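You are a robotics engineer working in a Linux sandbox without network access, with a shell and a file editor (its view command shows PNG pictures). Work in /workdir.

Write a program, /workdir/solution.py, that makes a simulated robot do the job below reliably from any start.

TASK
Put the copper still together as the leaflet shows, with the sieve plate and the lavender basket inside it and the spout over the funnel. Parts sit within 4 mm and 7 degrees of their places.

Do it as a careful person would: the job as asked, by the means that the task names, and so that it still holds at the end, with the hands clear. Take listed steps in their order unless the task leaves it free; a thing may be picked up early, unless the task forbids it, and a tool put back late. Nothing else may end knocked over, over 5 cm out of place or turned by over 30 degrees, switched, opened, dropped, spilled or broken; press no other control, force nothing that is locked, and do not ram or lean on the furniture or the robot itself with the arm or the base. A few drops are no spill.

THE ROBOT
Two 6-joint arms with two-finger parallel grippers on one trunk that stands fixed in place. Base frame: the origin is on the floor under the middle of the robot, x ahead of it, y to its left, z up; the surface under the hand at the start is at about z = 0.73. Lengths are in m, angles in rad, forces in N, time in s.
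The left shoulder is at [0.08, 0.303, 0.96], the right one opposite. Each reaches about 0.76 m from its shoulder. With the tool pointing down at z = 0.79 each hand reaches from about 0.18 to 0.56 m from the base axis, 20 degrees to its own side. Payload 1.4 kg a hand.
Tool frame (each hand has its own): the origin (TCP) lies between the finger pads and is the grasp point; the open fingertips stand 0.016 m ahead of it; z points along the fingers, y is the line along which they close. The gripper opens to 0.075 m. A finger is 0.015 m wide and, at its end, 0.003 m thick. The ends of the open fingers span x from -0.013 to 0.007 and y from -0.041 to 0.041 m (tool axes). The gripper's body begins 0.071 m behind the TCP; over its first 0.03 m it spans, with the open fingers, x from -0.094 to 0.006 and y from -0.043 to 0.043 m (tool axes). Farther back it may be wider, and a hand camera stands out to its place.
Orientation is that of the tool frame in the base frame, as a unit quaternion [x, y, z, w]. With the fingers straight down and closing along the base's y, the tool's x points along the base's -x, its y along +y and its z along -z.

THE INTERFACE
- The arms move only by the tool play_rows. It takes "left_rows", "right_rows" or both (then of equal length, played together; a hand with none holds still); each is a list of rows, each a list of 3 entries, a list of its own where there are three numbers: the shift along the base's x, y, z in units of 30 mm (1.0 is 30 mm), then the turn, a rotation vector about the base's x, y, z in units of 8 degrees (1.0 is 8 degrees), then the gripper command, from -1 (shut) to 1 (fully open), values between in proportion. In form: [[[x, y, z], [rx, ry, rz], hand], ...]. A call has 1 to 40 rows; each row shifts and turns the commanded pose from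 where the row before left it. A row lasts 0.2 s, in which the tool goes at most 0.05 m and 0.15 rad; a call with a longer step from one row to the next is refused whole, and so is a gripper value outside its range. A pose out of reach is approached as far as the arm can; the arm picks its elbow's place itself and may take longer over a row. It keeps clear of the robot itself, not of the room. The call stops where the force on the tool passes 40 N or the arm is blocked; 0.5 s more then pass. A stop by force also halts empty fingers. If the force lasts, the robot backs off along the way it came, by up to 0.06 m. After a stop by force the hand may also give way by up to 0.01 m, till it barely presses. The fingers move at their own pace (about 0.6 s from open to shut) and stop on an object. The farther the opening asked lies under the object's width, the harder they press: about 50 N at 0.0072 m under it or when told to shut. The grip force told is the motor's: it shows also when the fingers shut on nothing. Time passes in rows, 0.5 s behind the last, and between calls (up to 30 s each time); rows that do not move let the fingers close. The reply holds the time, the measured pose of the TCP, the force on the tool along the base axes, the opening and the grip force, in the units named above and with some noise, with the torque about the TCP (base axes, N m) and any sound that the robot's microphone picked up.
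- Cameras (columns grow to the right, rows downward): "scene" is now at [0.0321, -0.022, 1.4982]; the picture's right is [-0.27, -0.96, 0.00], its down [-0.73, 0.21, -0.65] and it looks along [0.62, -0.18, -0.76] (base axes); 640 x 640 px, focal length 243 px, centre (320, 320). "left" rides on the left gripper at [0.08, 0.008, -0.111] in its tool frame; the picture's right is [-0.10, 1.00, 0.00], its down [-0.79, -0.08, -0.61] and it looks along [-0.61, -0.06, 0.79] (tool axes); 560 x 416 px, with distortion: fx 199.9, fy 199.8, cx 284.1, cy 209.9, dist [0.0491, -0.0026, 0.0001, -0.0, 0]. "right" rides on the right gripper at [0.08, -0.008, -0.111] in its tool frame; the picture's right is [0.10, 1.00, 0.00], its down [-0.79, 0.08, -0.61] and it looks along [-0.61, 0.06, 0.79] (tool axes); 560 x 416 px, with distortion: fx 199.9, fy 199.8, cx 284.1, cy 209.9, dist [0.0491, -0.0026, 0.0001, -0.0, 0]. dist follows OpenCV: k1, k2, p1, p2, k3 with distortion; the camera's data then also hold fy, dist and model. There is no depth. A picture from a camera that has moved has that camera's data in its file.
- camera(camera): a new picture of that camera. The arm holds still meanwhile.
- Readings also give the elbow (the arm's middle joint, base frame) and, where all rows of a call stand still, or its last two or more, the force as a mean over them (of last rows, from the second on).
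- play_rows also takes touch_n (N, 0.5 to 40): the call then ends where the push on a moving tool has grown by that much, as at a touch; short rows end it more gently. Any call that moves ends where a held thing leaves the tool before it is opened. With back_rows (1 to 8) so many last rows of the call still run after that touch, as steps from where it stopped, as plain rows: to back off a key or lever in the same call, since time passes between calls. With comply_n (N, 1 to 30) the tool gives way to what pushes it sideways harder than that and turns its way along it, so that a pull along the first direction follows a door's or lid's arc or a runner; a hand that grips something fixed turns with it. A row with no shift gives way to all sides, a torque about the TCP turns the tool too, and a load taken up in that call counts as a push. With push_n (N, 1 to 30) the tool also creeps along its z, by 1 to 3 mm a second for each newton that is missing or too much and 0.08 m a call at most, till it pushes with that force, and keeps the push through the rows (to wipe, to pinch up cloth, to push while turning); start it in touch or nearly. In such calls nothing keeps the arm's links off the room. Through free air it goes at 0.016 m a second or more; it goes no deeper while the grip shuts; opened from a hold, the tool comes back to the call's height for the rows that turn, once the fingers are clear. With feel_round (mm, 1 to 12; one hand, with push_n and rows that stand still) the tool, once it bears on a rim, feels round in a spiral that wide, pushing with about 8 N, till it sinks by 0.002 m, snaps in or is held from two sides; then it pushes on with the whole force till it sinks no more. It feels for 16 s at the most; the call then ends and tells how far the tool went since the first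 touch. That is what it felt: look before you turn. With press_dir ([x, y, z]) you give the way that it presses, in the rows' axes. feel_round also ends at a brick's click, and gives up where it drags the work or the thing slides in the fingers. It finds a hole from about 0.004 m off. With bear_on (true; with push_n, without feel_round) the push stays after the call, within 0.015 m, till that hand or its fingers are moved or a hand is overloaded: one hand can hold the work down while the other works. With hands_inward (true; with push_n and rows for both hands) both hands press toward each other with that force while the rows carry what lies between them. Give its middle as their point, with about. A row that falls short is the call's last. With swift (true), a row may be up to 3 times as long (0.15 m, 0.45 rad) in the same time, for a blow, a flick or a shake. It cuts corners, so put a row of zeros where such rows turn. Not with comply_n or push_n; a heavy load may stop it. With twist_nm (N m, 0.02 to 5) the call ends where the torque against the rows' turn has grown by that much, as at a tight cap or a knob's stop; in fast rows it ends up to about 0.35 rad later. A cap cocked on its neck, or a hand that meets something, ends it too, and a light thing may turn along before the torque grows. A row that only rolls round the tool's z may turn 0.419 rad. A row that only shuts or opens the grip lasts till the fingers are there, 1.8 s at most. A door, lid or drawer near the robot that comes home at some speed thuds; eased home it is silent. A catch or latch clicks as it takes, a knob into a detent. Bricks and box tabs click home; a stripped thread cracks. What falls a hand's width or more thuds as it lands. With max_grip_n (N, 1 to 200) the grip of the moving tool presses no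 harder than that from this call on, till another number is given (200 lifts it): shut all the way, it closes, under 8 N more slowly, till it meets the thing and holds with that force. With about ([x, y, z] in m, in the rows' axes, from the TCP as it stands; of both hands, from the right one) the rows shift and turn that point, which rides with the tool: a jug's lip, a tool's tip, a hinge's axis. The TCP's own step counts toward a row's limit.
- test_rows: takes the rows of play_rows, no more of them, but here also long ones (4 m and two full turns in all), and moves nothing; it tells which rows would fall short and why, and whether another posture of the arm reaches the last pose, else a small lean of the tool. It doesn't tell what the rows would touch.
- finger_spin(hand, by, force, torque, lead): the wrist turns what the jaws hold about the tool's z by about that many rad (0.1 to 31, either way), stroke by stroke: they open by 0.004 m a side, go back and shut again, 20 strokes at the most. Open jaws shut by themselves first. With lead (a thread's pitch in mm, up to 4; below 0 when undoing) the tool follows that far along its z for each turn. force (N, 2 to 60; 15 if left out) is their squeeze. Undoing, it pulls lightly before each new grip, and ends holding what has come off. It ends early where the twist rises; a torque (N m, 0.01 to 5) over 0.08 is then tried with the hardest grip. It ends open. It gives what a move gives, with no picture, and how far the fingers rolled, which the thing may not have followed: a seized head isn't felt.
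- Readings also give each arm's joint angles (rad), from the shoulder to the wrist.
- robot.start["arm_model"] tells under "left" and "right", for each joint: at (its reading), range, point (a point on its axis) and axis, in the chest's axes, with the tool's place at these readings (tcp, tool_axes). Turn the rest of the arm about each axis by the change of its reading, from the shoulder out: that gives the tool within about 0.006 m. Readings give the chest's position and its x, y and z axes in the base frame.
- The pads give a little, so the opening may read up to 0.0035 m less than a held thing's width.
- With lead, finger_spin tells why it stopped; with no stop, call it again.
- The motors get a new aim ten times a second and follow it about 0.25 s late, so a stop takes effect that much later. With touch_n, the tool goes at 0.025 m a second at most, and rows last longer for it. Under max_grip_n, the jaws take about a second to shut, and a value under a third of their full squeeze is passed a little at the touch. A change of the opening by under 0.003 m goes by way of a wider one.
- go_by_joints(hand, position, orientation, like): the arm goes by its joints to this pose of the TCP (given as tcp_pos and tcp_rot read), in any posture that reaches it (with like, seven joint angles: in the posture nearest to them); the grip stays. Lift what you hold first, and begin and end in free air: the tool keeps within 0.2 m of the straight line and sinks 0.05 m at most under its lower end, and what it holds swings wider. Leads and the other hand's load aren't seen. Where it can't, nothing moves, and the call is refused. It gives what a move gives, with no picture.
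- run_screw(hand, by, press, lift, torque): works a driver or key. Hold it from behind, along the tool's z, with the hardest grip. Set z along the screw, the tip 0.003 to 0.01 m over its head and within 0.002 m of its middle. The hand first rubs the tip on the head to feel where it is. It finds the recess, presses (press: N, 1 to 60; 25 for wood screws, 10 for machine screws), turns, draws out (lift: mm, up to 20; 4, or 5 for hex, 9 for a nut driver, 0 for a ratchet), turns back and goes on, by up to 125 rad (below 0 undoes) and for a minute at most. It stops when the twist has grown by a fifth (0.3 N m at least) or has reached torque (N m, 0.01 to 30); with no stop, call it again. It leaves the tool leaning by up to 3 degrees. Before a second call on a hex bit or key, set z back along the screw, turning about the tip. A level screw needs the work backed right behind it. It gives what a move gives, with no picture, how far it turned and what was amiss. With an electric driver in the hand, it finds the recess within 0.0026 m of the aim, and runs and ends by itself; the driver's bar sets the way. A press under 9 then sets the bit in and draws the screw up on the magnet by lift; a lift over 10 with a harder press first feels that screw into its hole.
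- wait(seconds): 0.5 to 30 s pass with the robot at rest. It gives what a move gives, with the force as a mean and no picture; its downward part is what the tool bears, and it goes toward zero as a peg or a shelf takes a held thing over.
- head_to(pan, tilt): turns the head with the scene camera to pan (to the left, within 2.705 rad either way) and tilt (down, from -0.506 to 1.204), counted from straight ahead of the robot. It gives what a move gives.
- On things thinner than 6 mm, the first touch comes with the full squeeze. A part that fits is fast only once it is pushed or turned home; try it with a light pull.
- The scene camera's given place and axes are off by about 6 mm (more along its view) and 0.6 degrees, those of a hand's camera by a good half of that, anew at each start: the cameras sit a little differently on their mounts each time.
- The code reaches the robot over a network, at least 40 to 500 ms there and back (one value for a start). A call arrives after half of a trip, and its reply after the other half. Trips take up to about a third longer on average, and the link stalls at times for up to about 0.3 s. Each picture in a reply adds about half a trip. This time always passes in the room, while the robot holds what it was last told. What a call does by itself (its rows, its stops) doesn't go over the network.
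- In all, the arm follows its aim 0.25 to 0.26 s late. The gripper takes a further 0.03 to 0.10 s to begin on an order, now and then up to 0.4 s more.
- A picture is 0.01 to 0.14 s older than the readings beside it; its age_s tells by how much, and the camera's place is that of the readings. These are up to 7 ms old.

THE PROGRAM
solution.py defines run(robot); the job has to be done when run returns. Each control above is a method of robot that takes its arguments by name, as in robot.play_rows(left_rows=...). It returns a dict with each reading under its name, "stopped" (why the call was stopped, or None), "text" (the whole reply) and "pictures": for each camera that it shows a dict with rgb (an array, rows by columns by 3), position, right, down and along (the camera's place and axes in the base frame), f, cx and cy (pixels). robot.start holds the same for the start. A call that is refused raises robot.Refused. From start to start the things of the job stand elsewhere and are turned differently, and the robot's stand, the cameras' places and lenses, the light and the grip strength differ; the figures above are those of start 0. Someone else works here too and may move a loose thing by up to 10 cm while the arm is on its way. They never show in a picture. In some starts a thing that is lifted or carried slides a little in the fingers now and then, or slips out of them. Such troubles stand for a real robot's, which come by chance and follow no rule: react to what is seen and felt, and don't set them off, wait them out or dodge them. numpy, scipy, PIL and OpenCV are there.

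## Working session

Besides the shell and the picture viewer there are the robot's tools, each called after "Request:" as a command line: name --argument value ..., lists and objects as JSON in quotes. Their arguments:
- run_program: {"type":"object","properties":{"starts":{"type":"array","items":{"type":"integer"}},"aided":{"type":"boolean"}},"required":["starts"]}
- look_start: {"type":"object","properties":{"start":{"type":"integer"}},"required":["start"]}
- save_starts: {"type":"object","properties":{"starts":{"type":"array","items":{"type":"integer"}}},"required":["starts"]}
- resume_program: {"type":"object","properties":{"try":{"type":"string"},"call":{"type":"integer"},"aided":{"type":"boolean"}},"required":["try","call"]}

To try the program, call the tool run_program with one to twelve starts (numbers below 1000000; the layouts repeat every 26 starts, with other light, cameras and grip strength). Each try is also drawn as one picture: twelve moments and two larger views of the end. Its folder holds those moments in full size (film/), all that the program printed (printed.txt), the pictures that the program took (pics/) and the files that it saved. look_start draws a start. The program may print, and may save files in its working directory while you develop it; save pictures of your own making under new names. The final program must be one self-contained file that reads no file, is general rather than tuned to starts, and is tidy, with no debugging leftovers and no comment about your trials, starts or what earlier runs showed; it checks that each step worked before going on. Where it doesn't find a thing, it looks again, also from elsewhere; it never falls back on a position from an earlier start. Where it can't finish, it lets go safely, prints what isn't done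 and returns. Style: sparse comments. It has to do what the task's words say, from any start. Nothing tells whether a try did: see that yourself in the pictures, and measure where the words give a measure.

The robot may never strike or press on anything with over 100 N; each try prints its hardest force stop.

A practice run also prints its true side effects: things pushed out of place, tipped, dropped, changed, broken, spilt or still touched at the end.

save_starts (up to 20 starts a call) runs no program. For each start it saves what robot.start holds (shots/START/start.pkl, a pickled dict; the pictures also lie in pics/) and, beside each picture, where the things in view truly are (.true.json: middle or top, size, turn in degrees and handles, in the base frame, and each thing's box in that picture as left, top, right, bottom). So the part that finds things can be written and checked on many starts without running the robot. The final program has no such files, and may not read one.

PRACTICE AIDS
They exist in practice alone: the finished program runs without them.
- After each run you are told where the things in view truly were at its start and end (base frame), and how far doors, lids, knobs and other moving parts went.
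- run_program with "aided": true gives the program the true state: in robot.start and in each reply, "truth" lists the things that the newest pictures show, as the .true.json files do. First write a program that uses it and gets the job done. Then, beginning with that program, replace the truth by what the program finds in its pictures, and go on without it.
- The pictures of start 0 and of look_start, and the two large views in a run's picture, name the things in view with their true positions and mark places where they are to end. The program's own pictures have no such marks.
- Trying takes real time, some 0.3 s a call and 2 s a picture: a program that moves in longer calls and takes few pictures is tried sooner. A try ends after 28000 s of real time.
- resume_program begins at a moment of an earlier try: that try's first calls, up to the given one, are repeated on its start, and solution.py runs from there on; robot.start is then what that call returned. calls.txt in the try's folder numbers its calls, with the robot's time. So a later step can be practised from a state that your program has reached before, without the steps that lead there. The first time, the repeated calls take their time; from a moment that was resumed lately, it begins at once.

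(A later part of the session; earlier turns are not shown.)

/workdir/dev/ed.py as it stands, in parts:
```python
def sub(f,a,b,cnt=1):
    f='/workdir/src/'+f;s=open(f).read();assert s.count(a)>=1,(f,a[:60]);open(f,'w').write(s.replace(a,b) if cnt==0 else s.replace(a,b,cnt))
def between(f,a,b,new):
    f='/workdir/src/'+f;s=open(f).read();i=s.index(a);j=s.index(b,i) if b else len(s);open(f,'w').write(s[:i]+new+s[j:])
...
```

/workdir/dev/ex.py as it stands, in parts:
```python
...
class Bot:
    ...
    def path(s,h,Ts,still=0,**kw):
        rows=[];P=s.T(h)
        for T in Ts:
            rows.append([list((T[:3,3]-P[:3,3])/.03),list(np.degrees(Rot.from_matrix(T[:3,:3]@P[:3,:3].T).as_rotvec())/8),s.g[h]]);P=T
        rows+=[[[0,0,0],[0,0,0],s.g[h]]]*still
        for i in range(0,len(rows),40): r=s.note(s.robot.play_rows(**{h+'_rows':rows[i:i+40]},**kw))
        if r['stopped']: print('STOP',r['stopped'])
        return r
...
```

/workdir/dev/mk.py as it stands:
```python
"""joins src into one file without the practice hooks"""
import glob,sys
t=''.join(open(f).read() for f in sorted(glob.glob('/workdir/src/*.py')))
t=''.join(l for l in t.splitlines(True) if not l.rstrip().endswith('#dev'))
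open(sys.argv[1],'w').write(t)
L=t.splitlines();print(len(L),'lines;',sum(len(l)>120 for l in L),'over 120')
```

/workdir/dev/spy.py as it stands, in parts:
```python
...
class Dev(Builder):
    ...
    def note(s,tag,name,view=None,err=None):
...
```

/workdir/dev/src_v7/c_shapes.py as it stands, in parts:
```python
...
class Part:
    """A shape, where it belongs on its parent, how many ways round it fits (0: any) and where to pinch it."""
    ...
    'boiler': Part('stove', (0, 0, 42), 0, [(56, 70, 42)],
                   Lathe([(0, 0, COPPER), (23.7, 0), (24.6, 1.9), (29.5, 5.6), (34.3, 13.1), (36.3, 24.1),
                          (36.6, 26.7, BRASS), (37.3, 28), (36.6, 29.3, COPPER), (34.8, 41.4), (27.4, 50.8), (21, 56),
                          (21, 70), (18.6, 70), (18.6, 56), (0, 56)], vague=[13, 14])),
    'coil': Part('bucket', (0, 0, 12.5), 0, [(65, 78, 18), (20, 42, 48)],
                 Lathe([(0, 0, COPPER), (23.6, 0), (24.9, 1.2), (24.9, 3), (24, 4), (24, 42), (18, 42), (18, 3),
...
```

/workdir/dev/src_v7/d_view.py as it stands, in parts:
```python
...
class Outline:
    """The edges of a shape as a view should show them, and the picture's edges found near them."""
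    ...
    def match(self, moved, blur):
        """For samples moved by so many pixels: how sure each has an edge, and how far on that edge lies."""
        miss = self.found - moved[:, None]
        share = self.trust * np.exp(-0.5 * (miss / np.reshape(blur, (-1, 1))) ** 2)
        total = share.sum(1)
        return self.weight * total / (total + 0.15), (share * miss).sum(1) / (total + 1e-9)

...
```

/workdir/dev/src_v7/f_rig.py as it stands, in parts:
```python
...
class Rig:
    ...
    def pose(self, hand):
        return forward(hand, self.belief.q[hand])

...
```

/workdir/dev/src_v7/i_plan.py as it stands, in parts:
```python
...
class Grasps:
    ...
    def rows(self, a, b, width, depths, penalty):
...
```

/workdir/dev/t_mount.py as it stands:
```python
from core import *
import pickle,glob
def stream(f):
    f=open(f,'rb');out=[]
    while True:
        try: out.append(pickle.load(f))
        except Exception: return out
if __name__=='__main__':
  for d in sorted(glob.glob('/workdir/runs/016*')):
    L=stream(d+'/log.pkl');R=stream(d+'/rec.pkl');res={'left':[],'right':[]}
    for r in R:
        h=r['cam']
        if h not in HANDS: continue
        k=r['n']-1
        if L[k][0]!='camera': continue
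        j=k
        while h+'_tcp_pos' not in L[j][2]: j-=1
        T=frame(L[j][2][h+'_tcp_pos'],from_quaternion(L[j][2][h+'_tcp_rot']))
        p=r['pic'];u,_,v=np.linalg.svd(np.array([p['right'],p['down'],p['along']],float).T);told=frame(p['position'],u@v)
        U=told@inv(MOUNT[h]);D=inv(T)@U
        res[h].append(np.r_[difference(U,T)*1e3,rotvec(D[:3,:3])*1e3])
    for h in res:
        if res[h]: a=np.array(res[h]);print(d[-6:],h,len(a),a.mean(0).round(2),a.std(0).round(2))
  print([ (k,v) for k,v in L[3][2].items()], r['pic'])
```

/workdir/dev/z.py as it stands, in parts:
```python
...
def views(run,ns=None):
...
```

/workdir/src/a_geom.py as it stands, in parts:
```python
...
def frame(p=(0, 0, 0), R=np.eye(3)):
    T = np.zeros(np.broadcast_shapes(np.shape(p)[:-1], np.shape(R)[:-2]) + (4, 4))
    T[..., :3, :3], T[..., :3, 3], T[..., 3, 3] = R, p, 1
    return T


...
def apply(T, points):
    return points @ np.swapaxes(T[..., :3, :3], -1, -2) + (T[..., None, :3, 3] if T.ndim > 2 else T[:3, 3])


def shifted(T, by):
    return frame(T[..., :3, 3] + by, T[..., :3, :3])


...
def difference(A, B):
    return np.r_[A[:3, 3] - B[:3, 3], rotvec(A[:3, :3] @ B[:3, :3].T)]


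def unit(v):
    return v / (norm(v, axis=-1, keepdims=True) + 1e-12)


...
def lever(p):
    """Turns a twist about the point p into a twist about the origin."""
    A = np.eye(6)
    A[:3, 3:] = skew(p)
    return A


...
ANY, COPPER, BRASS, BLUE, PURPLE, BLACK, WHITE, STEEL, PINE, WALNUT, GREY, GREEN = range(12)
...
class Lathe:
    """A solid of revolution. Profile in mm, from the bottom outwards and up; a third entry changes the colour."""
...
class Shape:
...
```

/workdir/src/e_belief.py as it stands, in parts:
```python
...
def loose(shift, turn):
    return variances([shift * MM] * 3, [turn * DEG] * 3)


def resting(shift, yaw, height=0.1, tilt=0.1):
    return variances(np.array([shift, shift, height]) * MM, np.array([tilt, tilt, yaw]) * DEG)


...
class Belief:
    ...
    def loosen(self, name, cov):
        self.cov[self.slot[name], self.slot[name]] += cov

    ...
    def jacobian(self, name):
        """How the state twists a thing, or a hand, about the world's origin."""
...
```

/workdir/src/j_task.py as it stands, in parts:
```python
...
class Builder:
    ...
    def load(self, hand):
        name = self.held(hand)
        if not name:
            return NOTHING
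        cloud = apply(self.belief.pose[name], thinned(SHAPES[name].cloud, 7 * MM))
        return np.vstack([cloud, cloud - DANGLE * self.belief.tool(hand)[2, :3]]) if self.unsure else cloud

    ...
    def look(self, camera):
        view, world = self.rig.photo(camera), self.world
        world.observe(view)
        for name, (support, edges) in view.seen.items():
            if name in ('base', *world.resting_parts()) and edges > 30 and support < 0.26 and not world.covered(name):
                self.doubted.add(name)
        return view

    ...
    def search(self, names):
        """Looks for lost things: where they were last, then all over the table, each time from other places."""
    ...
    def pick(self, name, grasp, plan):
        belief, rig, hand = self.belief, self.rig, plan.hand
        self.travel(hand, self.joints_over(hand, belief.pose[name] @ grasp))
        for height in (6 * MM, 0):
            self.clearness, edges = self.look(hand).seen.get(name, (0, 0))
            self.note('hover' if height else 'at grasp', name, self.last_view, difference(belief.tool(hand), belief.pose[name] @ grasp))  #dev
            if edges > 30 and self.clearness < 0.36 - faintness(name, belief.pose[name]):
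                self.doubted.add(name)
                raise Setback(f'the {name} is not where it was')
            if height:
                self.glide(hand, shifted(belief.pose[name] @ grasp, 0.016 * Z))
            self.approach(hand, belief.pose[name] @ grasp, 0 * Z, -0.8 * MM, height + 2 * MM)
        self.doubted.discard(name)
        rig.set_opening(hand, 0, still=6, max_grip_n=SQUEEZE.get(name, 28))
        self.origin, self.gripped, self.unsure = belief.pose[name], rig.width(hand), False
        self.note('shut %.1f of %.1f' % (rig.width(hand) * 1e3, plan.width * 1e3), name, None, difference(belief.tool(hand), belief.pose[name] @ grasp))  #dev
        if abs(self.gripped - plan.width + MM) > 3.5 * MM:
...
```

View /workdir/pics/a.png

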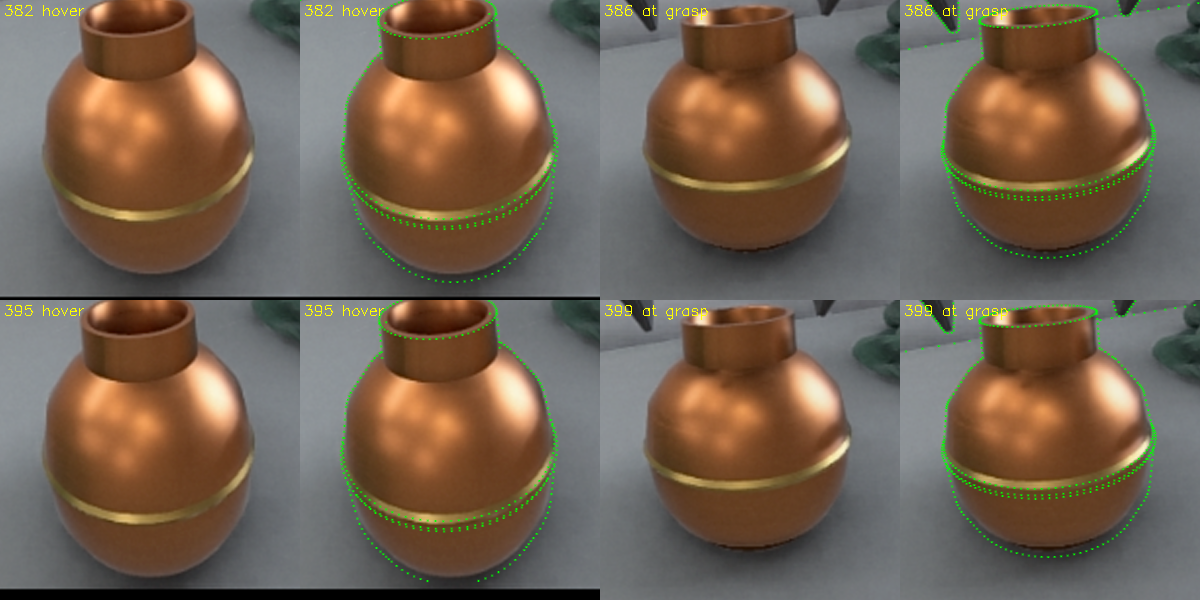

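```bash
cd /workdir/dev; export OMP_NUM_THREADS=1 OPENBLAS_NUM_THREADS=1; cat > t_pf.py <<'E'
"""profile regression of a turned part over recorded views: t_pf.py name"""
from z import *
name=sys.argv[1];f='/tmp/pf_%s.pkl'%name
if not os.path.exists(f) if (os:=__import__('os')) else 0:
    sets=[]
    for run in sorted(os.path.basename(d) for d in glob.glob('/workdir/runs/02[456]_*')):
        if not os.path.exists('/workdir/runs/%s/rec.pkl'%run): continue
        ns=[r['n'] for r in stream('/workdir/runs/%s/rec.pkl'%run) if r['name']==name and r['cam'] in HANDS and r['seen'].get(name,(0,0))[0]>.25 and r['seen'][name][1]>60 and r['tag'] in('inspect','hover','at grasp','lifted','left')][:8]
        for r,v in views(run,ns):
            T=r['things'][name];v.blockers=[e for e in v.blockers if e[0]!=name];sets.append((run,r['n'],r['tag'],v,T))
    pickle.dump(sets,open(f,'wb'))
sets=pickle.load(open(f,'rb'));print(len(sets))
def evaluate(prof,vague,laps,fixed=(),sig=1.5):
  for it in range(laps):
    sh=Shape(Lathe(prof,vague=vague));n=len(prof);H=np.eye(2*n)/sig**2;b=np.zeros(2*n);S=[];stat=np.zeros((2*n,3))
    for k in fixed: H[k,k]=1e6
    for k,(run,nn,tag,v,T) in enumerate(sets):
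        U,s,w=fit(sh,T,loose(1.5,1),[v]);S.append(s)
        o=Outline(v,sh,U)
        if len(o)<30: continue
        o.search(6 if it<laps-1 else 3);sure,miss=o.match(np.zeros(len(o)),2.0 if it<laps-2 else 1.0);t=o.rows[:,14]%100;kk=np.minimum(t.astype(int),n-2);t=t-kk
        pull=o.jacobian[:,:3]@U[:3,:3]*MM;rad=unit(o.rows[:,:3]*(1,1,0));A=np.zeros((len(o),2*n));i=np.arange(len(o))
        for j,p in enumerate((dot(pull,rad),pull[:,2])): A[i,2*kk+j]+=(1-t)*p;A[i,2*kk+2+j]+=t*p
        Jp=o.jacobian@lever(apply(U,sh.centre));w=sure*.3;P=np.linalg.inv(np.linalg.inv(loose(1.5,1))+Jp.T*w@Jp);C=A.T*w@Jp
        m0=Jp.T*w@miss-np.linalg.inv(loose(1.5,1))@difference(U@frame(sh.centre),T@frame(sh.centre))
        H+=A.T*w@A-C@P@C.T;b+=A.T*w@miss-C@P@m0
        np.add.at(stat,2*kk+(t>1e-6),np.c_[o.weight,o.match(np.zeros(len(o)),.8)[0],0*t])
    x=np.linalg.solve(H,b).reshape(-1,2);S=np.array(S)
    print('support %.3f p10 %.3f min %.3f'%(S.mean(),np.percentile(S,10),S.min()),[(round(p[0],1),round(p[1],1)) for p in prof],flush=True)
    if it<laps-1: prof=[(float(p[0]+d[0]),float(p[1]+d[1]),*p[2:]) for p,d in zip(prof,x)]
  print(' '.join('%s%d:%.2f/%d'%('rf'[j%2],j//2,s[1]/s[0],s[0]/len(sets)) for j,s in enumerate(stat) if s[0]>len(sets)))
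  return prof
E
cat > t_pf1.py <<'E'
import sys;sys.argv=['','boiler']
from t_pf import *
print(pickle.load(open('truths.pkl','rb'))[0]['boiler'])
old=[(0, 0, COPPER), (23.7, 0), (24.6, 1.9), (29.5, 5.6), (34.3, 13.1), (36.3, 24.1),(36.6, 26.7, BRASS), (37.3, 28), (36.6, 29.3, COPPER), (34.8, 41.4), (27.4, 50.8), (21, 56),(21, 70), (18.6, 70), (18.6, 56), (0, 56)]
evaluate(old,[13,14],1)
new=[(0, 0, COPPER), (22, 0), (22.5, 3), (27.5, 7), (32.5, 14), (35.3, 22),(36.2, 28.5, BRASS), (37.3, 30), (36.2, 31.5, COPPER), (34.8, 41.4), (27.4, 50.8), (21, 56),(21, 70), (18.6, 70), (18.6, 56), (0, 56)]
evaluate(new,[13,14],7,fixed=[0,1,3,22,24,25,26,27,28,29,30,31])
E
time python t_pf1.py
```

```text
116
{'name': 'copper boiler', 'centre': [0.575, 0.1, 0.773], 'size': [0.074, 0.074, 0.07], 'yaw': -95.0, 'tilt': 0, 'foot_top_z': [0.738, 0.808]}
support 0.633 p10 0.552 min 0.481 [(0, 0), (23.7, 0), (24.6, 1.9), (29.5, 5.6), (34.3, 13.1), (36.3, 24.1), (36.6, 26.7), (37.3, 28), (36.6, 29.3), (34.8, 41.4), (27.4, 50.8), (21, 56), (21, 70), (18.6, 70), (18.6, 56), (0, 56)]
r3:0.76/11 f3:0.74/4 r4:0.66/14 f4:0.62/8 r6:0.71/21 f6:0.59/1 r7:0.51/47 r8:0.62/41 f8:0.77/10 r9:0.74/12 f9:0.77/7 r10:0.72/2 f10:0.63/1 f11:0.72/10 r12:0.74/46 f13:0.75/1
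support 0.622 p10 0.550 min 0.474 [(0, 0), (22, 0), (22.5, 3), (27.5, 7), (32.5, 14), (35.3, 22), (36.2, 28.5), (37.3, 30), (36.2, 31.5), (34.8, 41.4), (27.4, 50.8), (21, 56), (21, 70), (18.6, 70), (18.6, 56), (0, 56)]
support 0.651 p10 0.580 min 0.512 [(0.0, 0.0), (23.8, 0.0), (23.6, 1.6), (28.8, 5.6), (32.4, 11.1), (34.9, 19.3), (37.1, 27.4), (37.6, 28.3), (36.6, 29.4), (34.9, 41.1), (27.5, 50.9), (21.0, 55.8), (21.0, 70.0), (18.6, 70.0), (18.6, 56.0), (0.0, 56.0)]
support 0.652 p10 0.576 min 0.512 [(0.0, 0.0), (23.7, 0.0), (23.8, 1.5), (29.0, 5.4), (32.3, 10.4), (34.1, 16.6), (36.9, 26.9), (37.5, 27.9), (36.7, 29.1), (34.9, 41.1), (27.6, 51.0), (21.0, 55.7), (21.0, 70.0), (18.6, 70.0), (18.6, 56.0), (0.0, 56.0)]
support 0.654 p10 0.580 min 0.511 [(0.0, 0.0), (23.4, 0.0), (24.0, 1.2), (29.1, 5.4), (32.2, 10.2), (33.9, 15.9), (36.7, 26.6), (37.5, 27.9), (36.7, 29.0), (34.9, 41.1), (27.5, 51.1), (21.0, 55.7), (21.0, 70.0), (18.6, 70.0), (18.6, 56.0), (0.0, 56.0)]
support 0.655 p10 0.581 min 0.511 [(0.0, 0.0), (23.2, 0.0), (24.0, 1.3), (29.1, 5.5), (32.0, 9.9), (33.4, 13.9), (36.7, 26.6), (37.5, 27.9), (36.7, 29.0), (34.8, 41.2), (27.4, 51.1), (21.0, 55.7), (21.0, 70.0), (18.6, 70.0), (18.6, 56.0), (0.0, 56.0)]
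support 0.656 p10 0.580 min 0.512 [(0.0, 0.0), (23.2, 0.0), (24.0, 1.2), (29.1, 5.5), (31.7, 9.4), (33.3, 13.3), (36.7, 26.6), (37.5, 27.8), (36.7, 29.0), (34.8, 41.2), (27.4, 51.1), (21.0, 55.7), (21.0, 70.0), (18.6, 70.0), (18.6, 56.0), (0.0, 56.0)]
support 0.663 p10 0.583 min 0.516 [(0.0, 0.0), (22.9, 0.0), (23.8, 1.4), (29.1, 5.8), (31.7, 9.5), (33.6, 14.3), (36.9, 27.2), (37.5, 27.9), (36.6, 29.3), (34.9, 41.3), (27.5, 51.1), (21.0, 55.9), (21.0, 70.0), (18.6, 70.0), (18.6, 56.0), (0.0, 56.0)]
r3:0.76/10 f3:0.75/2 r4:0.74/9 f4:0.72/3 r5:0.73/3 f5:0.63/7 r6:0.77/12 r7:0.58/47 r8:0.63/41 f8:0.77/10 r9:0.75/11 f9:0.76/8 r10:0.72/3 f10:0.64/1 r11:0.77/21 f11:0.72/10 r12:0.74/45 f13:0.76/1
real	0m47.664s
user	0m46.593s
sys	0m0.479s
```

```bash
cd /workdir/dev; export OMP_NUM_THREADS=1 OPENBLAS_NUM_THREADS=1; grep -E "^(36[0-9]|37[0-9]|38[0-9]|39[0-9]) " ../runs/026_start10/notes.txt | cut -c1-200; python - <<'E'
from z import *
new=[(0,0,COPPER),(23,0),(23.8,1.4),(29.1,5.7),(31.7,9.5),(33.6,14.3),(36.7,26.7,BRASS),(37.5,28),(36.7,29.3,COPPER),(34.9,41.3),(27.5,51.1),(21,56),(21,70),(18.6,70),(18.6,56),(0,56)]
for r,v in views('026_start10',[382,386,395,399]):
    T=r['things']['boiler'];v.blockers=[e for e in v.blockers if e[0]!='boiler']
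    for sh in SHAPES['boiler'],Shape(Lathe(new,vague=[13,14])):
        for up in (0,2*MM):
            U,s,w=fit(sh,shifted(T,up*Z),loose(4,4),[v]);U,s,w=fit(sh,U,loose(4,4),[v])
            print(r['n'],'%.2f'%s,(difference(U@frame(sh.centre),T@frame(sh.centre))*([1e3]*3+[57]*3)).round(1),(unit(apply(T,sh.centre)-v.pose[:3,3])).round(2))
E
```

```text
360 bucket   near      e1.1 2.1 31.2 r0.7 F-0 -0 -2 w56 | buck 0.53/304 pill 0.56/9 | true 1 -17 95 t0 b-t 0.5 0.3 -0.1 t0.7
364 bucket   near      e-0.1 0.3 20.6 r0.6 F-0 -0 -1 w56 | buck 0.53/304 pill 0.46/5 | true 0 -18 84 t0 b-t 0.5 -0.3 0.5 t0.3
366 bucket   aligned   e0.9 0.0 13.2 r0.2 F0 -0 -1 w56
370 bucket   pressed gap 0.7 of 10.0 9.2/0.2 5.9/0.0 1.8/0.0 0.7/1.9 F1 0 0 w56
371 bucket   down      e0.5 0.6 0.2 r0.4 F1 0 0 w56 | buck 0.55/304 | true 0 -18 64 t0 b-t 0.9 0.0 0.1 t0.3
375 bucket   left      F-0 -0 0 w75 | buck 0.66/267 | true 0 -18 64 t0 b-t 1.0 -0.7 -0.3 t1.2
377 bucket   inspect   F0 0 -0 w75 | buck 0.60/240 pill 0.57/15 | true 0 -18 64 t0 b-t 1.1 -0.8 -0.1 t0.9
377 bucket   fault 0.21
377 boiler   plan left c6.9 lean 50 50 True
380 boiler   inspect   F-0 -0 -0 w60 | boil 0.68/215 | abs t0 b-t -13.2 8.8 -0.5 t0.1
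380 boiler   fault 121.55
382 boiler   hover     e1.3 0.4 36.9 r0.5 F0 0 1 w60 | boil 0.36/307 | abs t0 b-t -13.1 9.1 -0.4 t0.0
386 boiler   at grasp  e0.8 -1.2 8.8 r0.3 F-0 0 1 w60 | boil 0.32/304 | abs t0 b-t -13.0 9.2 -0.4 t0.0
386 base     SETBACK the boiler is not where it was
389 boiler   inspect   F0 0 -1 w60 | boil 0.70/216 | abs t0 b-t -12.4 9.1 -0.8 t0.3
391 boiler   inspect   F-0 1 -0 w60 | boil 0.65/218 | abs t0 b-t -12.6 9.2 -0.6 t0.1
391 boiler   fault 121.69
391 boiler   plan left c6.9 lean 50 50 True
393 boiler   inspect   F2 -0 -1 w60 | boil 0.68/221 | abs t0 b-t -13.0 9.2 -0.3 t0.0
393 boiler   fault 121.67
395 boiler   hover     e-0.6 -0.3 40.6 r0.6 F-1 -0 -1 w60 | boil 0.39/298 | abs t0 b-t -13.3 9.4 -0.2 t0.1
399 boiler   at grasp  e0.6 0.5 8.7 r0.7 F-0 0 -0 w60 | boil 0.31/303 | abs t0 b-t -13.2 9.4 -0.3 t0.1
399 base     SETBACK the boiler is not where it was
382 0.66 [ 3.1 -1.  -1.2 -0.1  0.2 -0. ] [ 0.8  -0.29 -0.53]
382 0.66 [ 3.1 -1.  -1.2 -0.1  0.2 -0. ] [ 0.8  -0.29 -0.53]
382 0.68 [ 3.  -1.  -1.3  0.1  0.8 -0. ] [ 0.8  -0.29 -0.53]
382 0.68 [ 3.1 -1.  -1.3  0.1  0.8 -0. ] [ 0.8  -0.29 -0.53]
386 0.65 [ 4.2 -1.1 -0.8  0.1  0.  -0. ] [ 0.87 -0.31 -0.39]
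386 0.65 [ 4.2 -1.1 -0.8  0.1  0.   0. ] [ 0.87 -0.31 -0.39]
386 0.66 [ 3.7 -1.  -0.8  0.2  0.8 -0. ] [ 0.87 -0.31 -0.39]
386 0.66 [ 3.7 -1.  -0.8  0.2  0.8 -0. ] [ 0.87 -0.31 -0.39]
395 0.66 [ 3.  -1.  -1.3 -0.   0.   0. ] [ 0.79 -0.29 -0.54]
395 0.66 [ 3.  -1.  -1.3 -0.   0.   0. ] [ 0.79 -0.29 -0.54]
395 0.68 [ 2.9 -1.  -1.4  0.2  0.7 -0. ] [ 0.79 -0.29 -0.54]
395 0.68 [ 2.9 -1.  -1.4  0.2  0.6 -0. ] [ 0.79 -0.29 -0.54]
399 0.65 [ 4.7 -1.3 -0.9  0.1 -0.3 -0. ] [ 0.87 -0.32 -0.38]
399 0.65 [ 4.7 -1.3 -0.9  0.1 -0.3 -0. ] [ 0.87 -0.32 -0.38]
399 0.65 [ 4.1 -1.2 -0.8  0.2  0.6  0. ] [ 0.87 -0.32 -0.38]
399 0.66 [ 4.1 -1.2 -0.8  0.2  0.6 -0. ] [ 0.87 -0.32 -0.38]
```

```bash
cd /workdir/dev; export OMP_NUM_THREADS=1 OPENBLAS_NUM_THREADS=1; python - <<'E'
from ed import *
between('c_shapes.py',"                   Lathe([(0, 0, COPPER), (23.7, 0)","    'coil': Part(","""                   Lathe([(0, 0, COPPER), (23, 0), (23.8, 1.4), (29.1, 5.7), (31.7, 9.5), (33.6, 14.3),
                          (36.7, 26.7, BRASS), (37.4, 28), (36.7, 29.3, COPPER), (34.9, 41.3), (27.5, 51), (21, 56),
                          (21, 70), (18.6, 70), (18.6, 56), (0, 56)], vague=[14, 15])),
""")
sub(J,"""            self.clearness, edges = self.look(hand).seen.get(name, (0, 0))
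            self.note('hover'""","""            self.clearness, edges = self.look(hand).seen.get(name, (0, 0))
            if edges > 30 and self.clearness < 0.44:
                belief.loosen(name, resting(3, 3, 1))
                self.clearness, edges = self.look(hand).seen.get(name, (0, 0))
            self.note('hover'""")
E
grep -n "vague" ../src/a_geom.py; python - <<'E'
import sys;sys.argv=['','boiler']
from t_pf import *
for vg in ([13,14],[14,15]):
    evaluate([(0, 0, COPPER), (23, 0), (23.8, 1.4), (29.1, 5.7), (31.7, 9.5), (33.6, 14.3),(36.7, 26.7, BRASS), (37.4, 28), (36.7, 29.3, COPPER), (34.9, 41.3), (27.5, 51), (21, 56),(21, 70), (18.6, 70), (18.6, 56), (0, 56)],vg,1) if vg[0]==13 else 0
E
```

```text
149:    def __init__(self, profile, at=(0, 0, 0), vague=()):
150:        self.at, self.vague = np.array(at) * MM, list(vague)
174:        radii[[v - 1 for v in self.vague]] = 0
116
support 0.641 p10 0.556 min 0.494 [(0, 0), (23, 0), (23.8, 1.4), (29.1, 5.7), (31.7, 9.5), (33.6, 14.3), (36.7, 26.7), (37.4, 28), (36.7, 29.3), (34.9, 41.3), (27.5, 51), (21, 56), (21, 70), (18.6, 70), (18.6, 56), (0, 56)]
r3:0.77/10 f3:0.75/2 r4:0.73/8 f4:0.72/3 r5:0.73/4 f5:0.63/8 r6:0.71/21 f6:0.65/1 r7:0.52/47 r8:0.62/41 f8:0.77/10 r9:0.74/11 f9:0.76/7 r10:0.73/2 f10:0.63/1 f11:0.72/10 r12:0.74/45 f13:0.76/1
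```

```bash
cd /workdir/dev; python - <<'E'
from ed import *
sub('c_shapes.py',"(0, 56)], vague=[14, 15])),","(0, 56)], vague=[13, 14])),")
E
python mk.py /tmp/final.py; awk 'length>120{print FILENAME": "FNR": "$0}' /tmp/final.py; python -m pyflakes /tmp/final.py 2>&1 | head; cp stub.py ../solution.py
```

```text
2551 lines; 0 over 120
python3.13: No module named pyflakes
```

Request:
run_program --starts '[33,36,28,41,43,45,29,34]' --aided true

```text
start 33: the program ran to its end; ended at 964 s after 508 calls; force stops 0; side effects: none; picture: runs/027_start33/film.png
truly, at the start (base frame, m): still base middle [0.532, -0.161, 0.741], turned -84.0 degrees; spirit burner middle [0.469, 0.234, 0.758], turned 89.0 degrees; stove ring middle [0.394, 0.292, 0.76], turned 83.0 degrees; copper boiler middle [0.575, 0.197, 0.773], turned -96.0 degrees; sieve plate middle [0.341, -0.012, 0.743], turned -131.0 degrees; copper column middle [0.603, 0.333, 0.756], turned 17.0 degrees; lavender basket middle [0.382, 0.203, 0.761], turned 111.0 degrees; onion helmet middle [0.564, 0.094, 0.766], turned -96.0 degrees; square pillar middle [0.37, -0.37, 0.773], turned -89.0 degrees; blue receiving flask middle [0.357, -0.232, 0.754], turned 94.0 degrees; porcelain funnel middle [0.418, -0.225, 0.745], turned -61.0 degrees; cooling bucket middle [0.446, -0.553, 0.768], turned 120.0 degrees; cooling coil middle [0.335, -0.567, 0.769], turned -3.0 degrees; swan neck middle [0.589, -0.435, 0.782], turned -89.0 degrees; thermometer middle [0.645, -0.265, 0.745], turned 179.0 degrees; cooler board middle [0.477, -0.438, 0.766], turned -89.0 degrees
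truly, at the end (base frame, m): still base middle [0.532, -0.161, 0.741], turned -84.0 degrees; spirit burner middle [0.469, 0.234, 0.758], turned 89.0 degrees; stove ring middle [0.394, 0.292, 0.76], turned 83.0 degrees; copper boiler middle [0.575, 0.197, 0.773], turned -96.0 degrees; sieve plate middle [0.341, -0.012, 0.743], turned -131.0 degrees; copper column middle [0.603, 0.333, 0.756], turned 17.0 degrees; lavender basket middle [0.382, 0.203, 0.761], turned 111.0 degrees; onion helmet middle [0.564, 0.094, 0.766], turned -96.0 degrees; square pillar middle [0.37, -0.37, 0.773], turned -89.0 degrees; blue receiving flask middle [0.356, -0.27, 0.754], turned 78.0 degrees; porcelain funnel middle [0.418, -0.225, 0.745], turned -61.0 degrees; cooling bucket middle [0.446, -0.553, 0.768], turned 120.0 degrees; cooling coil middle [0.335, -0.567, 0.769], turned -3.0 degrees; swan neck middle [0.589, -0.435, 0.782], turned -89.0 degrees; thermometer middle [0.645, -0.265, 0.745], turned 179.0 degrees; boiler board middle [0.478, 0.155, 0.736], turned -96.0 degrees
Not done, these are not in place: flask, pillar, burner, funnel, stove, bucket, boiler, coil, sieve, column, basket, helmet, swan, thermometer
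calls 508 real 1109 cpu 166 mem 374

start 36: the program ran to its end; ended at 1127 s after 613 calls; force stops 0; side effects: none; picture: runs/027_start36/film.png
truly, at the start (base frame, m): still base middle [0.465, -0.275, 0.741], turned -90.0 degrees; spirit burner middle [0.344, -0.133, 0.746], turned 70.0 degrees; stove ring middle [0.421, 0.157, 0.754], turned 60.0 degrees; copper boiler middle [0.635, 0.164, 0.765], turned -67.0 degrees; sieve plate middle [0.387, 0.013, 0.755], turned 139.0 degrees; copper column middle [0.312, -0.23, 0.756], turned -10.0 degrees; lavender basket middle [0.337, 0.148, 0.749], turned 30.0 degrees; onion helmet middle [0.527, -0.042, 0.766], turned -90.0 degrees; square pillar middle [0.33, -0.49, 0.773], turned -90.0 degrees; blue receiving flask middle [0.34, -0.594, 0.77], turned 175.0 degrees; porcelain funnel middle [0.594, -0.488, 0.745], turned -170.0 degrees; cooling bucket middle [0.342, -0.355, 0.765], turned 115.0 degrees; cooling coil middle [0.587, -0.29, 0.769], turned -111.0 degrees; swan neck middle [0.547, -0.56, 0.782], turned -90.0 degrees; thermometer middle [0.476, -0.454, 0.745], turned 145.0 degrees; boiler board middle [0.435, 0.01, 0.736], turned -90.0 degrees
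truly, at the end (base frame, m): still base middle [0.465, -0.275, 0.741], turned -90.0 degrees; spirit burner middle [0.465, -0.191, 0.762], turned 115.0 degrees; stove ring middle [0.466, -0.19, 0.77], turned 32.0 degrees; copper boiler middle [0.466, -0.19, 0.823], turned -102.0 degrees; copper column middle [0.466, -0.189, 0.876], turned -7.0 degrees; onion helmet middle [0.466, -0.191, 0.922], turned -97.0 degrees; square pillar middle [0.465, -0.31, 0.773], turned -90.0 degrees; blue receiving flask middle [0.464, -0.373, 0.764], turned -149.0 degrees; porcelain funnel middle [0.466, -0.374, 0.791], turned -16.0 degrees; cooling bucket middle [0.466, -0.329, 0.837], turned -90.0 degrees; cooling coil middle [0.466, -0.311, 0.855], turned -158.0 degrees; swan neck middle [0.467, -0.25, 0.93], turned -90.0 degrees; thermometer middle [0.466, -0.191, 0.977], turned -170.0 degrees; cooler board middle [0.435, -0.56, 0.766], turned -90.0 degrees
Setback: the seat of the coil has moved
The still is assembled.
calls 613 real 1331 cpu 152 mem 398

start 28: the program ran to its end; ended at 1225 s after 586 calls; force stops 0; side effects: none; picture: runs/027_start28/film.png
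truly, at the start (base frame, m): still base middle [0.462, -0.161, 0.741], turned -89.0 degrees; spirit burner middle [0.355, 0.092, 0.758], turned -150.0 degrees; stove ring middle [0.352, 0.264, 0.754], turned 59.0 degrees; copper boiler middle [0.539, 0.29, 0.765], turned 81.0 degrees; sieve plate middle [0.298, 0.036, 0.755], turned 27.0 degrees; copper column middle [0.602, -0.031, 0.756], turned 115.0 degrees; lavender basket middle [0.36, -0.175, 0.749], turned 139.0 degrees; onion helmet middle [0.489, 0.062, 0.766], turned -95.0 degrees; square pillar middle [0.33, -0.39, 0.773], turned -90.0 degrees; blue receiving flask middle [0.323, -0.273, 0.754], turned 104.0 degrees; cooling bucket middle [0.404, -0.506, 0.781], turned 93.0 degrees; cooling coil middle [0.592, -0.334, 0.775], turned -87.0 degrees; swan neck middle [0.547, -0.46, 0.782], turned -90.0 degrees; thermometer middle [0.29, -0.352, 0.745], turned -3.0 degrees; cooler board middle [0.435, -0.46, 0.766], turned -90.0 degrees; boiler board middle [0.401, 0.122, 0.736], turned -95.0 degrees
truly, at the end (base frame, m): still base middle [0.462, -0.161, 0.741], turned -89.0 degrees; spirit burner middle [0.462, -0.076, 0.762], turned 16.0 degrees; stove ring middle [0.462, -0.076, 0.77], turned 30.0 degrees; copper boiler middle [0.463, -0.076, 0.823], turned 36.0 degrees; copper column middle [0.463, -0.075, 0.876], turned 100.0 degrees; onion helmet middle [0.463, -0.076, 0.922], turned -109.0 degrees; square pillar middle [0.463, -0.196, 0.773], turned -89.0 degrees; blue receiving flask middle [0.463, -0.259, 0.764], turned 97.0 degrees; porcelain funnel middle [0.464, -0.258, 0.791], turned 60.0 degrees; cooling bucket middle [0.464, -0.214, 0.837], turned -89.0 degrees; cooling coil middle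 [0.464, -0.196, 0.855], turned -97.0 degrees; swan neck middle [0.464, -0.135, 0.93], turned -90.0 degrees; thermometer middle [0.463, -0.075, 0.978], turned 89.0 degrees; cooler board middle [0.435, -0.46, 0.766], turned -90.0 degrees; boiler board middle [0.401, 0.121, 0.736], turned -95.0 degrees
The still is assembled.
calls 586 real 1409 cpu 160 mem 366

start 41: the program ran to its end; ended at 1226 s after 718 calls; force stops 0; side effects: none; picture: runs/027_start41/film.png
truly, at the start (base frame, m): still base middle [0.403, -0.028, 0.741], turned -92.0 degrees; spirit burner middle [0.328, 0.279, 0.758], turned 80.0 degrees; stove ring middle [0.395, 0.39, 0.754], turned 89.0 degrees; copper boiler middle [0.477, 0.312, 0.773], turned -90.0 degrees; sieve plate middle [0.32, 0.38, 0.743], turned -91.0 degrees; copper column middle [0.283, 0.112, 0.756], turned -131.0 degrees; lavender basket middle [0.394, 0.275, 0.761], turned -77.0 degrees; onion helmet middle [0.477, 0.208, 0.766], turned -90.0 degrees; square pillar middle [0.311, -0.26, 0.773], turned -87.0 degrees; blue receiving flask middle [0.471, -0.465, 0.747], turned -173.0 degrees; porcelain funnel middle [0.255, -0.33, 0.741], turned -139.0 degrees; cooling bucket middle [0.352, -0.477, 0.765], turned -131.0 degrees; cooling coil middle [0.535, -0.141, 0.769], turned 82.0 degrees; swan neck middle [0.531, -0.318, 0.782], turned -87.0 degrees; thermometer middle [0.288, -0.103, 0.745], turned 33.0 degrees; boiler board middle [0.385, 0.26, 0.736], turned -90.0 degrees
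truly, at the end (base frame, m): still base middle [0.403, -0.028, 0.741], turned -92.0 degrees; spirit burner middle [0.407, 0.057, 0.762], turned 78.0 degrees; stove ring middle [0.407, 0.056, 0.77], turned 34.0 degrees; copper boiler middle [0.407, 0.057, 0.823], turned -130.0 degrees; copper column middle [0.407, 0.057, 0.876], turned -126.0 degrees; onion helmet middle [0.407, 0.057, 0.922], turned -109.0 degrees; square pillar middle [0.402, -0.063, 0.773], turned -92.0 degrees; blue receiving flask middle [0.401, -0.125, 0.764], turned 170.0 degrees; porcelain funnel middle [0.401, -0.125, 0.791], turned 111.0 degrees; cooling bucket middle [0.402, -0.081, 0.837], turned -92.0 degrees; cooling coil middle [0.404, -0.063, 0.855], turned 102.0 degrees; swan neck middle [0.406, -0.003, 0.93], turned -91.0 degrees; thermometer middle [0.407, 0.056, 0.978], turned 57.0 degrees; boiler board middle [0.385, 0.26, 0.736], turned -90.0 degrees; cooler board middle [0.419, -0.325, 0.766], turned -87.0 degrees
Setback: the burner slipped out of the fingers
Setback: the burner slipped out of the fingers
Setback: the right arm was stopped: stopped in row 7 (right hand): the held thing left the tool; the commanded pose is now the measured one
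Setback: the bucket slipped out of the fingers
The still is assembled.
calls 718 real 1493 cpu 230 mem 384

start 43: the program ran to its end; ended at 1499 s after 751 calls; force stops 0; side effects: none; picture: runs/027_start43/film.png
truly, at the start (base frame, m): still base middle [0.479, -0.04, 0.741], turned 1.0 degrees; spirit burner middle [0.508, 0.105, 0.746], turned -103.0 degrees; stove ring middle [0.463, 0.41, 0.754], turned -108.0 degrees; copper boiler middle [0.653, 0.411, 0.765], turned -103.0 degrees; sieve plate middle [0.481, 0.166, 0.755], turned -122.0 degrees; copper column middle [0.326, 0.115, 0.756], turned -155.0 degrees; lavender basket middle [0.3, 0.277, 0.744], turned 55.0 degrees; onion helmet middle [0.581, 0.077, 0.758], turned 169.0 degrees; square pillar middle [0.38, -0.24, 0.773], turned -90.0 degrees; blue receiving flask middle [0.353, -0.451, 0.754], turned 161.0 degrees; porcelain funnel middle [0.623, -0.154, 0.745], turned 166.0 degrees; cooling bucket middle [0.457, -0.273, 0.781], turned 115.0 degrees; cooling coil middle [0.455, -0.448, 0.769], turned 88.0 degrees; swan neck middle [0.597, -0.31, 0.782], turned -90.0 degrees; thermometer middle [0.403, -0.16, 0.745], turned -136.0 degrees; boiler board middle [0.485, 0.26, 0.736], turned -90.0 degrees
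truly, at the end (base frame, m): still base middle [0.48, -0.04, 0.741], turned 1.0 degrees; spirit burner middle [0.394, -0.043, 0.762], turned 63.0 degrees; stove ring middle [0.395, -0.043, 0.77], turned -167.0 degrees; copper boiler middle [0.395, -0.043, 0.823], turned -163.0 degrees; copper column middle [0.395, -0.043, 0.876], turned -177.0 degrees; onion helmet middle [0.396, -0.043, 0.922], turned 150.0 degrees; square pillar middle [0.515, -0.039, 0.773], turned -89.0 degrees; blue receiving flask middle [0.577, -0.038, 0.764], turned -107.0 degrees; porcelain funnel middle [0.577, -0.039, 0.791], turned -170.0 degrees; cooling bucket middle [0.533, -0.038, 0.837], turned 1.0 degrees; cooling coil middle [0.516, -0.038, 0.855], turned 135.0 degrees; swan neck middle [0.455, -0.04, 0.93], turned 2.0 degrees; thermometer middle [0.396, -0.042, 0.978], turned -142.0 degrees; boiler board middle [0.485, 0.26, 0.736], turned -90.0 degrees; cooler board middle [0.485, -0.31, 0.766], turned -90.0 degrees
Setback: the flask is not where it was
Setback: not found: sieve
Setback: not found: sieve
The still is assembled.
calls 751 real 1608 cpu 245 mem 378

start 45: the program ran to its end; ended at 1620 s after 923 calls; force stops 0; side effects: none; picture: runs/027_start45/film.png
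truly, at the start (base frame, m): still base middle [0.462, -0.18, 0.741], turned -93.0 degrees; spirit burner middle [0.276, 0.168, 0.745], turned 88.0 degrees; stove ring middle [0.457, 0.147, 0.766], turned 17.0 degrees; copper boiler middle [0.656, 0.211, 0.765], turned 31.0 degrees; sieve plate middle [0.32, 0.244, 0.743], turned 176.0 degrees; copper column middle [0.626, -0.053, 0.756], turned 107.0 degrees; lavender basket middle [0.59, -0.17, 0.749], turned 162.0 degrees; onion helmet middle [0.546, 0.053, 0.766], turned -87.0 degrees; square pillar middle [0.33, -0.39, 0.773], turned -90.0 degrees; blue receiving flask middle [0.631, -0.373, 0.747], turned -103.0 degrees; porcelain funnel middle [0.335, -0.289, 0.745], turned 141.0 degrees; cooling bucket middle [0.313, -0.605, 0.765], turned 11.0 degrees; cooling coil middle [0.345, -0.206, 0.769], turned 49.0 degrees; swan neck middle [0.547, -0.46, 0.782], turned -90.0 degrees; thermometer middle [0.282, -0.471, 0.745], turned -172.0 degrees; cooler board middle [0.435, -0.46, 0.766], turned -90.0 degrees
truly, at the end (base frame, m): still base middle [0.462, -0.18, 0.741], turned -93.0 degrees; spirit burner middle [0.466, -0.094, 0.762], turned -172.0 degrees; stove ring middle [0.467, -0.095, 0.77], turned -20.0 degrees; copper boiler middle [0.468, -0.095, 0.823], turned -9.0 degrees; copper column middle [0.468, -0.095, 0.876], turned -171.0 degrees; lavender basket middle [0.468, -0.095, 0.893], turned 130.0 degrees; onion helmet middle [0.467, -0.096, 0.922], turned -81.0 degrees; square pillar middle [0.461, -0.215, 0.773], turned -93.0 degrees; blue receiving flask middle [0.459, -0.277, 0.764], turned -16.0 degrees; porcelain funnel middle [0.458, -0.276, 0.791], turned 116.0 degrees; cooling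 bucket middle [0.461, -0.233, 0.837], turned -93.0 degrees; cooling coil middle [0.461, -0.216, 0.855], turned 45.0 degrees; swan neck middle [0.465, -0.155, 0.93], turned -93.0 degrees; thermometer middle [0.468, -0.096, 0.977], turned -144.0 degrees; cooler board middle [0.435, -0.46, 0.766], turned -90.0 degrees; boiler board middle [0.451, 0.1, 0.736], turned -87.0 degrees
Setback: the left arm was stopped: stopped in row 5 (left hand): the held thing left the tool; the commanded pose is now the measured one
Setback: the stove slipped out of the fingers
Setback: the left arm was stopped: stopped in row 9 (left hand): the held thing left the tool; the commanded pose is now the measured one
Setback: the stove slipped out of the fingers
Setback: the right arm was stopped: stopped in row 9 (right hand): the held thing left the tool; the commanded pose is now the measured one
Setback: the column slipped out of the fingers
The still is assembled.
calls 923 real 1930 cpu 313 mem 382

start 29: the program ran to its end; ended at 1407 s after 759 calls; force stops 0; side effects: none; picture: runs/027_start29/film.png
truly, at the start (base frame, m): still base middle [0.455, -0.068, 0.741], turned -5.0 degrees; spirit burner middle [0.611, 0.26, 0.745], turned -83.0 degrees; stove ring middle [0.308, 0.45, 0.754], turned -176.0 degrees; copper boiler middle [0.639, 0.45, 0.765], turned -94.0 degrees; sieve plate middle [0.346, 0.069, 0.743], turned 0.0 degrees; copper column middle [0.274, 0.12, 0.756], turned 60.0 degrees; lavender basket middle [0.6, 0.05, 0.749], turned -150.0 degrees; onion helmet middle [0.556, 0.122, 0.758], turned -171.0 degrees; square pillar middle [0.33, -0.19, 0.773], turned -90.0 degrees; blue receiving flask middle [0.627, -0.27, 0.747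], turned -94.0 degrees; porcelain funnel middle [0.33, -0.25, 0.749], turned -90.0 degrees; cooling bucket middle [0.449, -0.305, 0.781], turned -112.0 degrees; cooling coil middle [0.304, -0.394, 0.775], turned 9.0 degrees; swan neck middle [0.547, -0.26, 0.782], turned -90.0 degrees; thermometer middle [0.37, -0.413, 0.745], turned 150.0 degrees; cooler board middle [0.435, -0.26, 0.766], turned -90.0 degrees
truly, at the end (base frame, m): still base middle [0.455, -0.068, 0.741], turned -5.0 degrees; spirit burner middle [0.37, -0.061, 0.762], turned -76.0 degrees; stove ring middle [0.371, -0.061, 0.77], turned 87.0 degrees; copper boiler middle [0.371, -0.062, 0.823], turned -159.0 degrees; copper column middle [0.371, -0.061, 0.876], turned 26.0 degrees; onion helmet middle [0.371, -0.062, 0.922], turned 153.0 degrees; square pillar middle [0.49, -0.07, 0.773], turned -95.0 degrees; blue receiving flask middle [0.552, -0.077, 0.764], turned -159.0 degrees; porcelain funnel middle [0.552, -0.075, 0.791], turned -112.0 degrees; cooling bucket middle [0.509, -0.072, 0.837], turned -5.0 degrees; cooling coil middle [0.491, -0.069, 0.855], turned 115.0 degrees; swan neck middle [0.43, -0.065, 0.93], turned -3.0 degrees; thermometer middle [0.371, -0.062, 0.977], turned -170.0 degrees; boiler board middle [0.435, 0.31, 0.736], turned -90.0 degrees; cooler board middle [0.435, -0.26, 0.766], turned -90.0 degrees
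The still is assembled.
calls 759 real 1599 cpu 278 mem 378

start 34: the program ran to its end; ended at 1409 s after 769 calls; force stops 0; side effects: none; picture: runs/027_start34/film.png
truly, at the start (base frame, m): still base middle [0.541, -0.326, 0.741], turned 76.0 degrees; spirit burner middle [0.41, -0.039, 0.758], turned -66.0 degrees; stove ring middle [0.559, 0.098, 0.754], turned -74.0 degrees; copper boiler middle [0.577, 0.012, 0.773], turned -90.0 degrees; sieve plate middle [0.348, -0.024, 0.755], turned 99.0 degrees; copper column middle [0.715, 0.044, 0.756], turned 95.0 degrees; lavender basket middle [0.44, 0.094, 0.749], turned 76.0 degrees; onion helmet middle [0.354, -0.192, 0.758], turned -74.0 degrees; square pillar middle [0.38, -0.54, 0.773], turned -90.0 degrees; blue receiving flask middle [0.388, -0.297, 0.754], turned -38.0 degrees; porcelain funnel middle [0.324, -0.481, 0.745], turned 27.0 degrees; cooling bucket middle [0.459, -0.645, 0.781], turned -173.0 degrees; cooling coil middle [0.36, -0.408, 0.769], turned -157.0 degrees; swan neck middle [0.597, -0.609, 0.782], turned -90.0 degrees; thermometer middle [0.483, -0.726, 0.745], turned -60.0 degrees; cooler board middle [0.485, -0.61, 0.766], turned -90.0 degrees
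truly, at the end (base frame, m): still base middle [0.541, -0.326, 0.741], turned 76.0 degrees; stove ring middle [0.522, -0.41, 0.77], turned -125.0 degrees; copper boiler middle [0.523, -0.41, 0.823], turned -135.0 degrees; copper column middle [0.522, -0.41, 0.876], turned 42.0 degrees; onion helmet middle [0.522, -0.41, 0.922], turned -99.0 degrees; square pillar middle [0.55, -0.292, 0.773], turned -104.0 degrees; blue receiving flask middle [0.565, -0.231, 0.764], turned -28.0 degrees; porcelain funnel middle [0.565, -0.231, 0.791], turned 65.0 degrees; cooling bucket middle [0.555, -0.275, 0.837], turned 77.0 degrees; cooling coil middle [0.551, -0.292, 0.855], turned -141.0 degrees; swan neck middle [0.537, -0.352, 0.93], turned 76.0 degrees; thermometer middle [0.523, -0.41, 0.977], turned 8.0 degrees
The still is assembled.
calls 769 real 1692 cpu 328 mem 485
```

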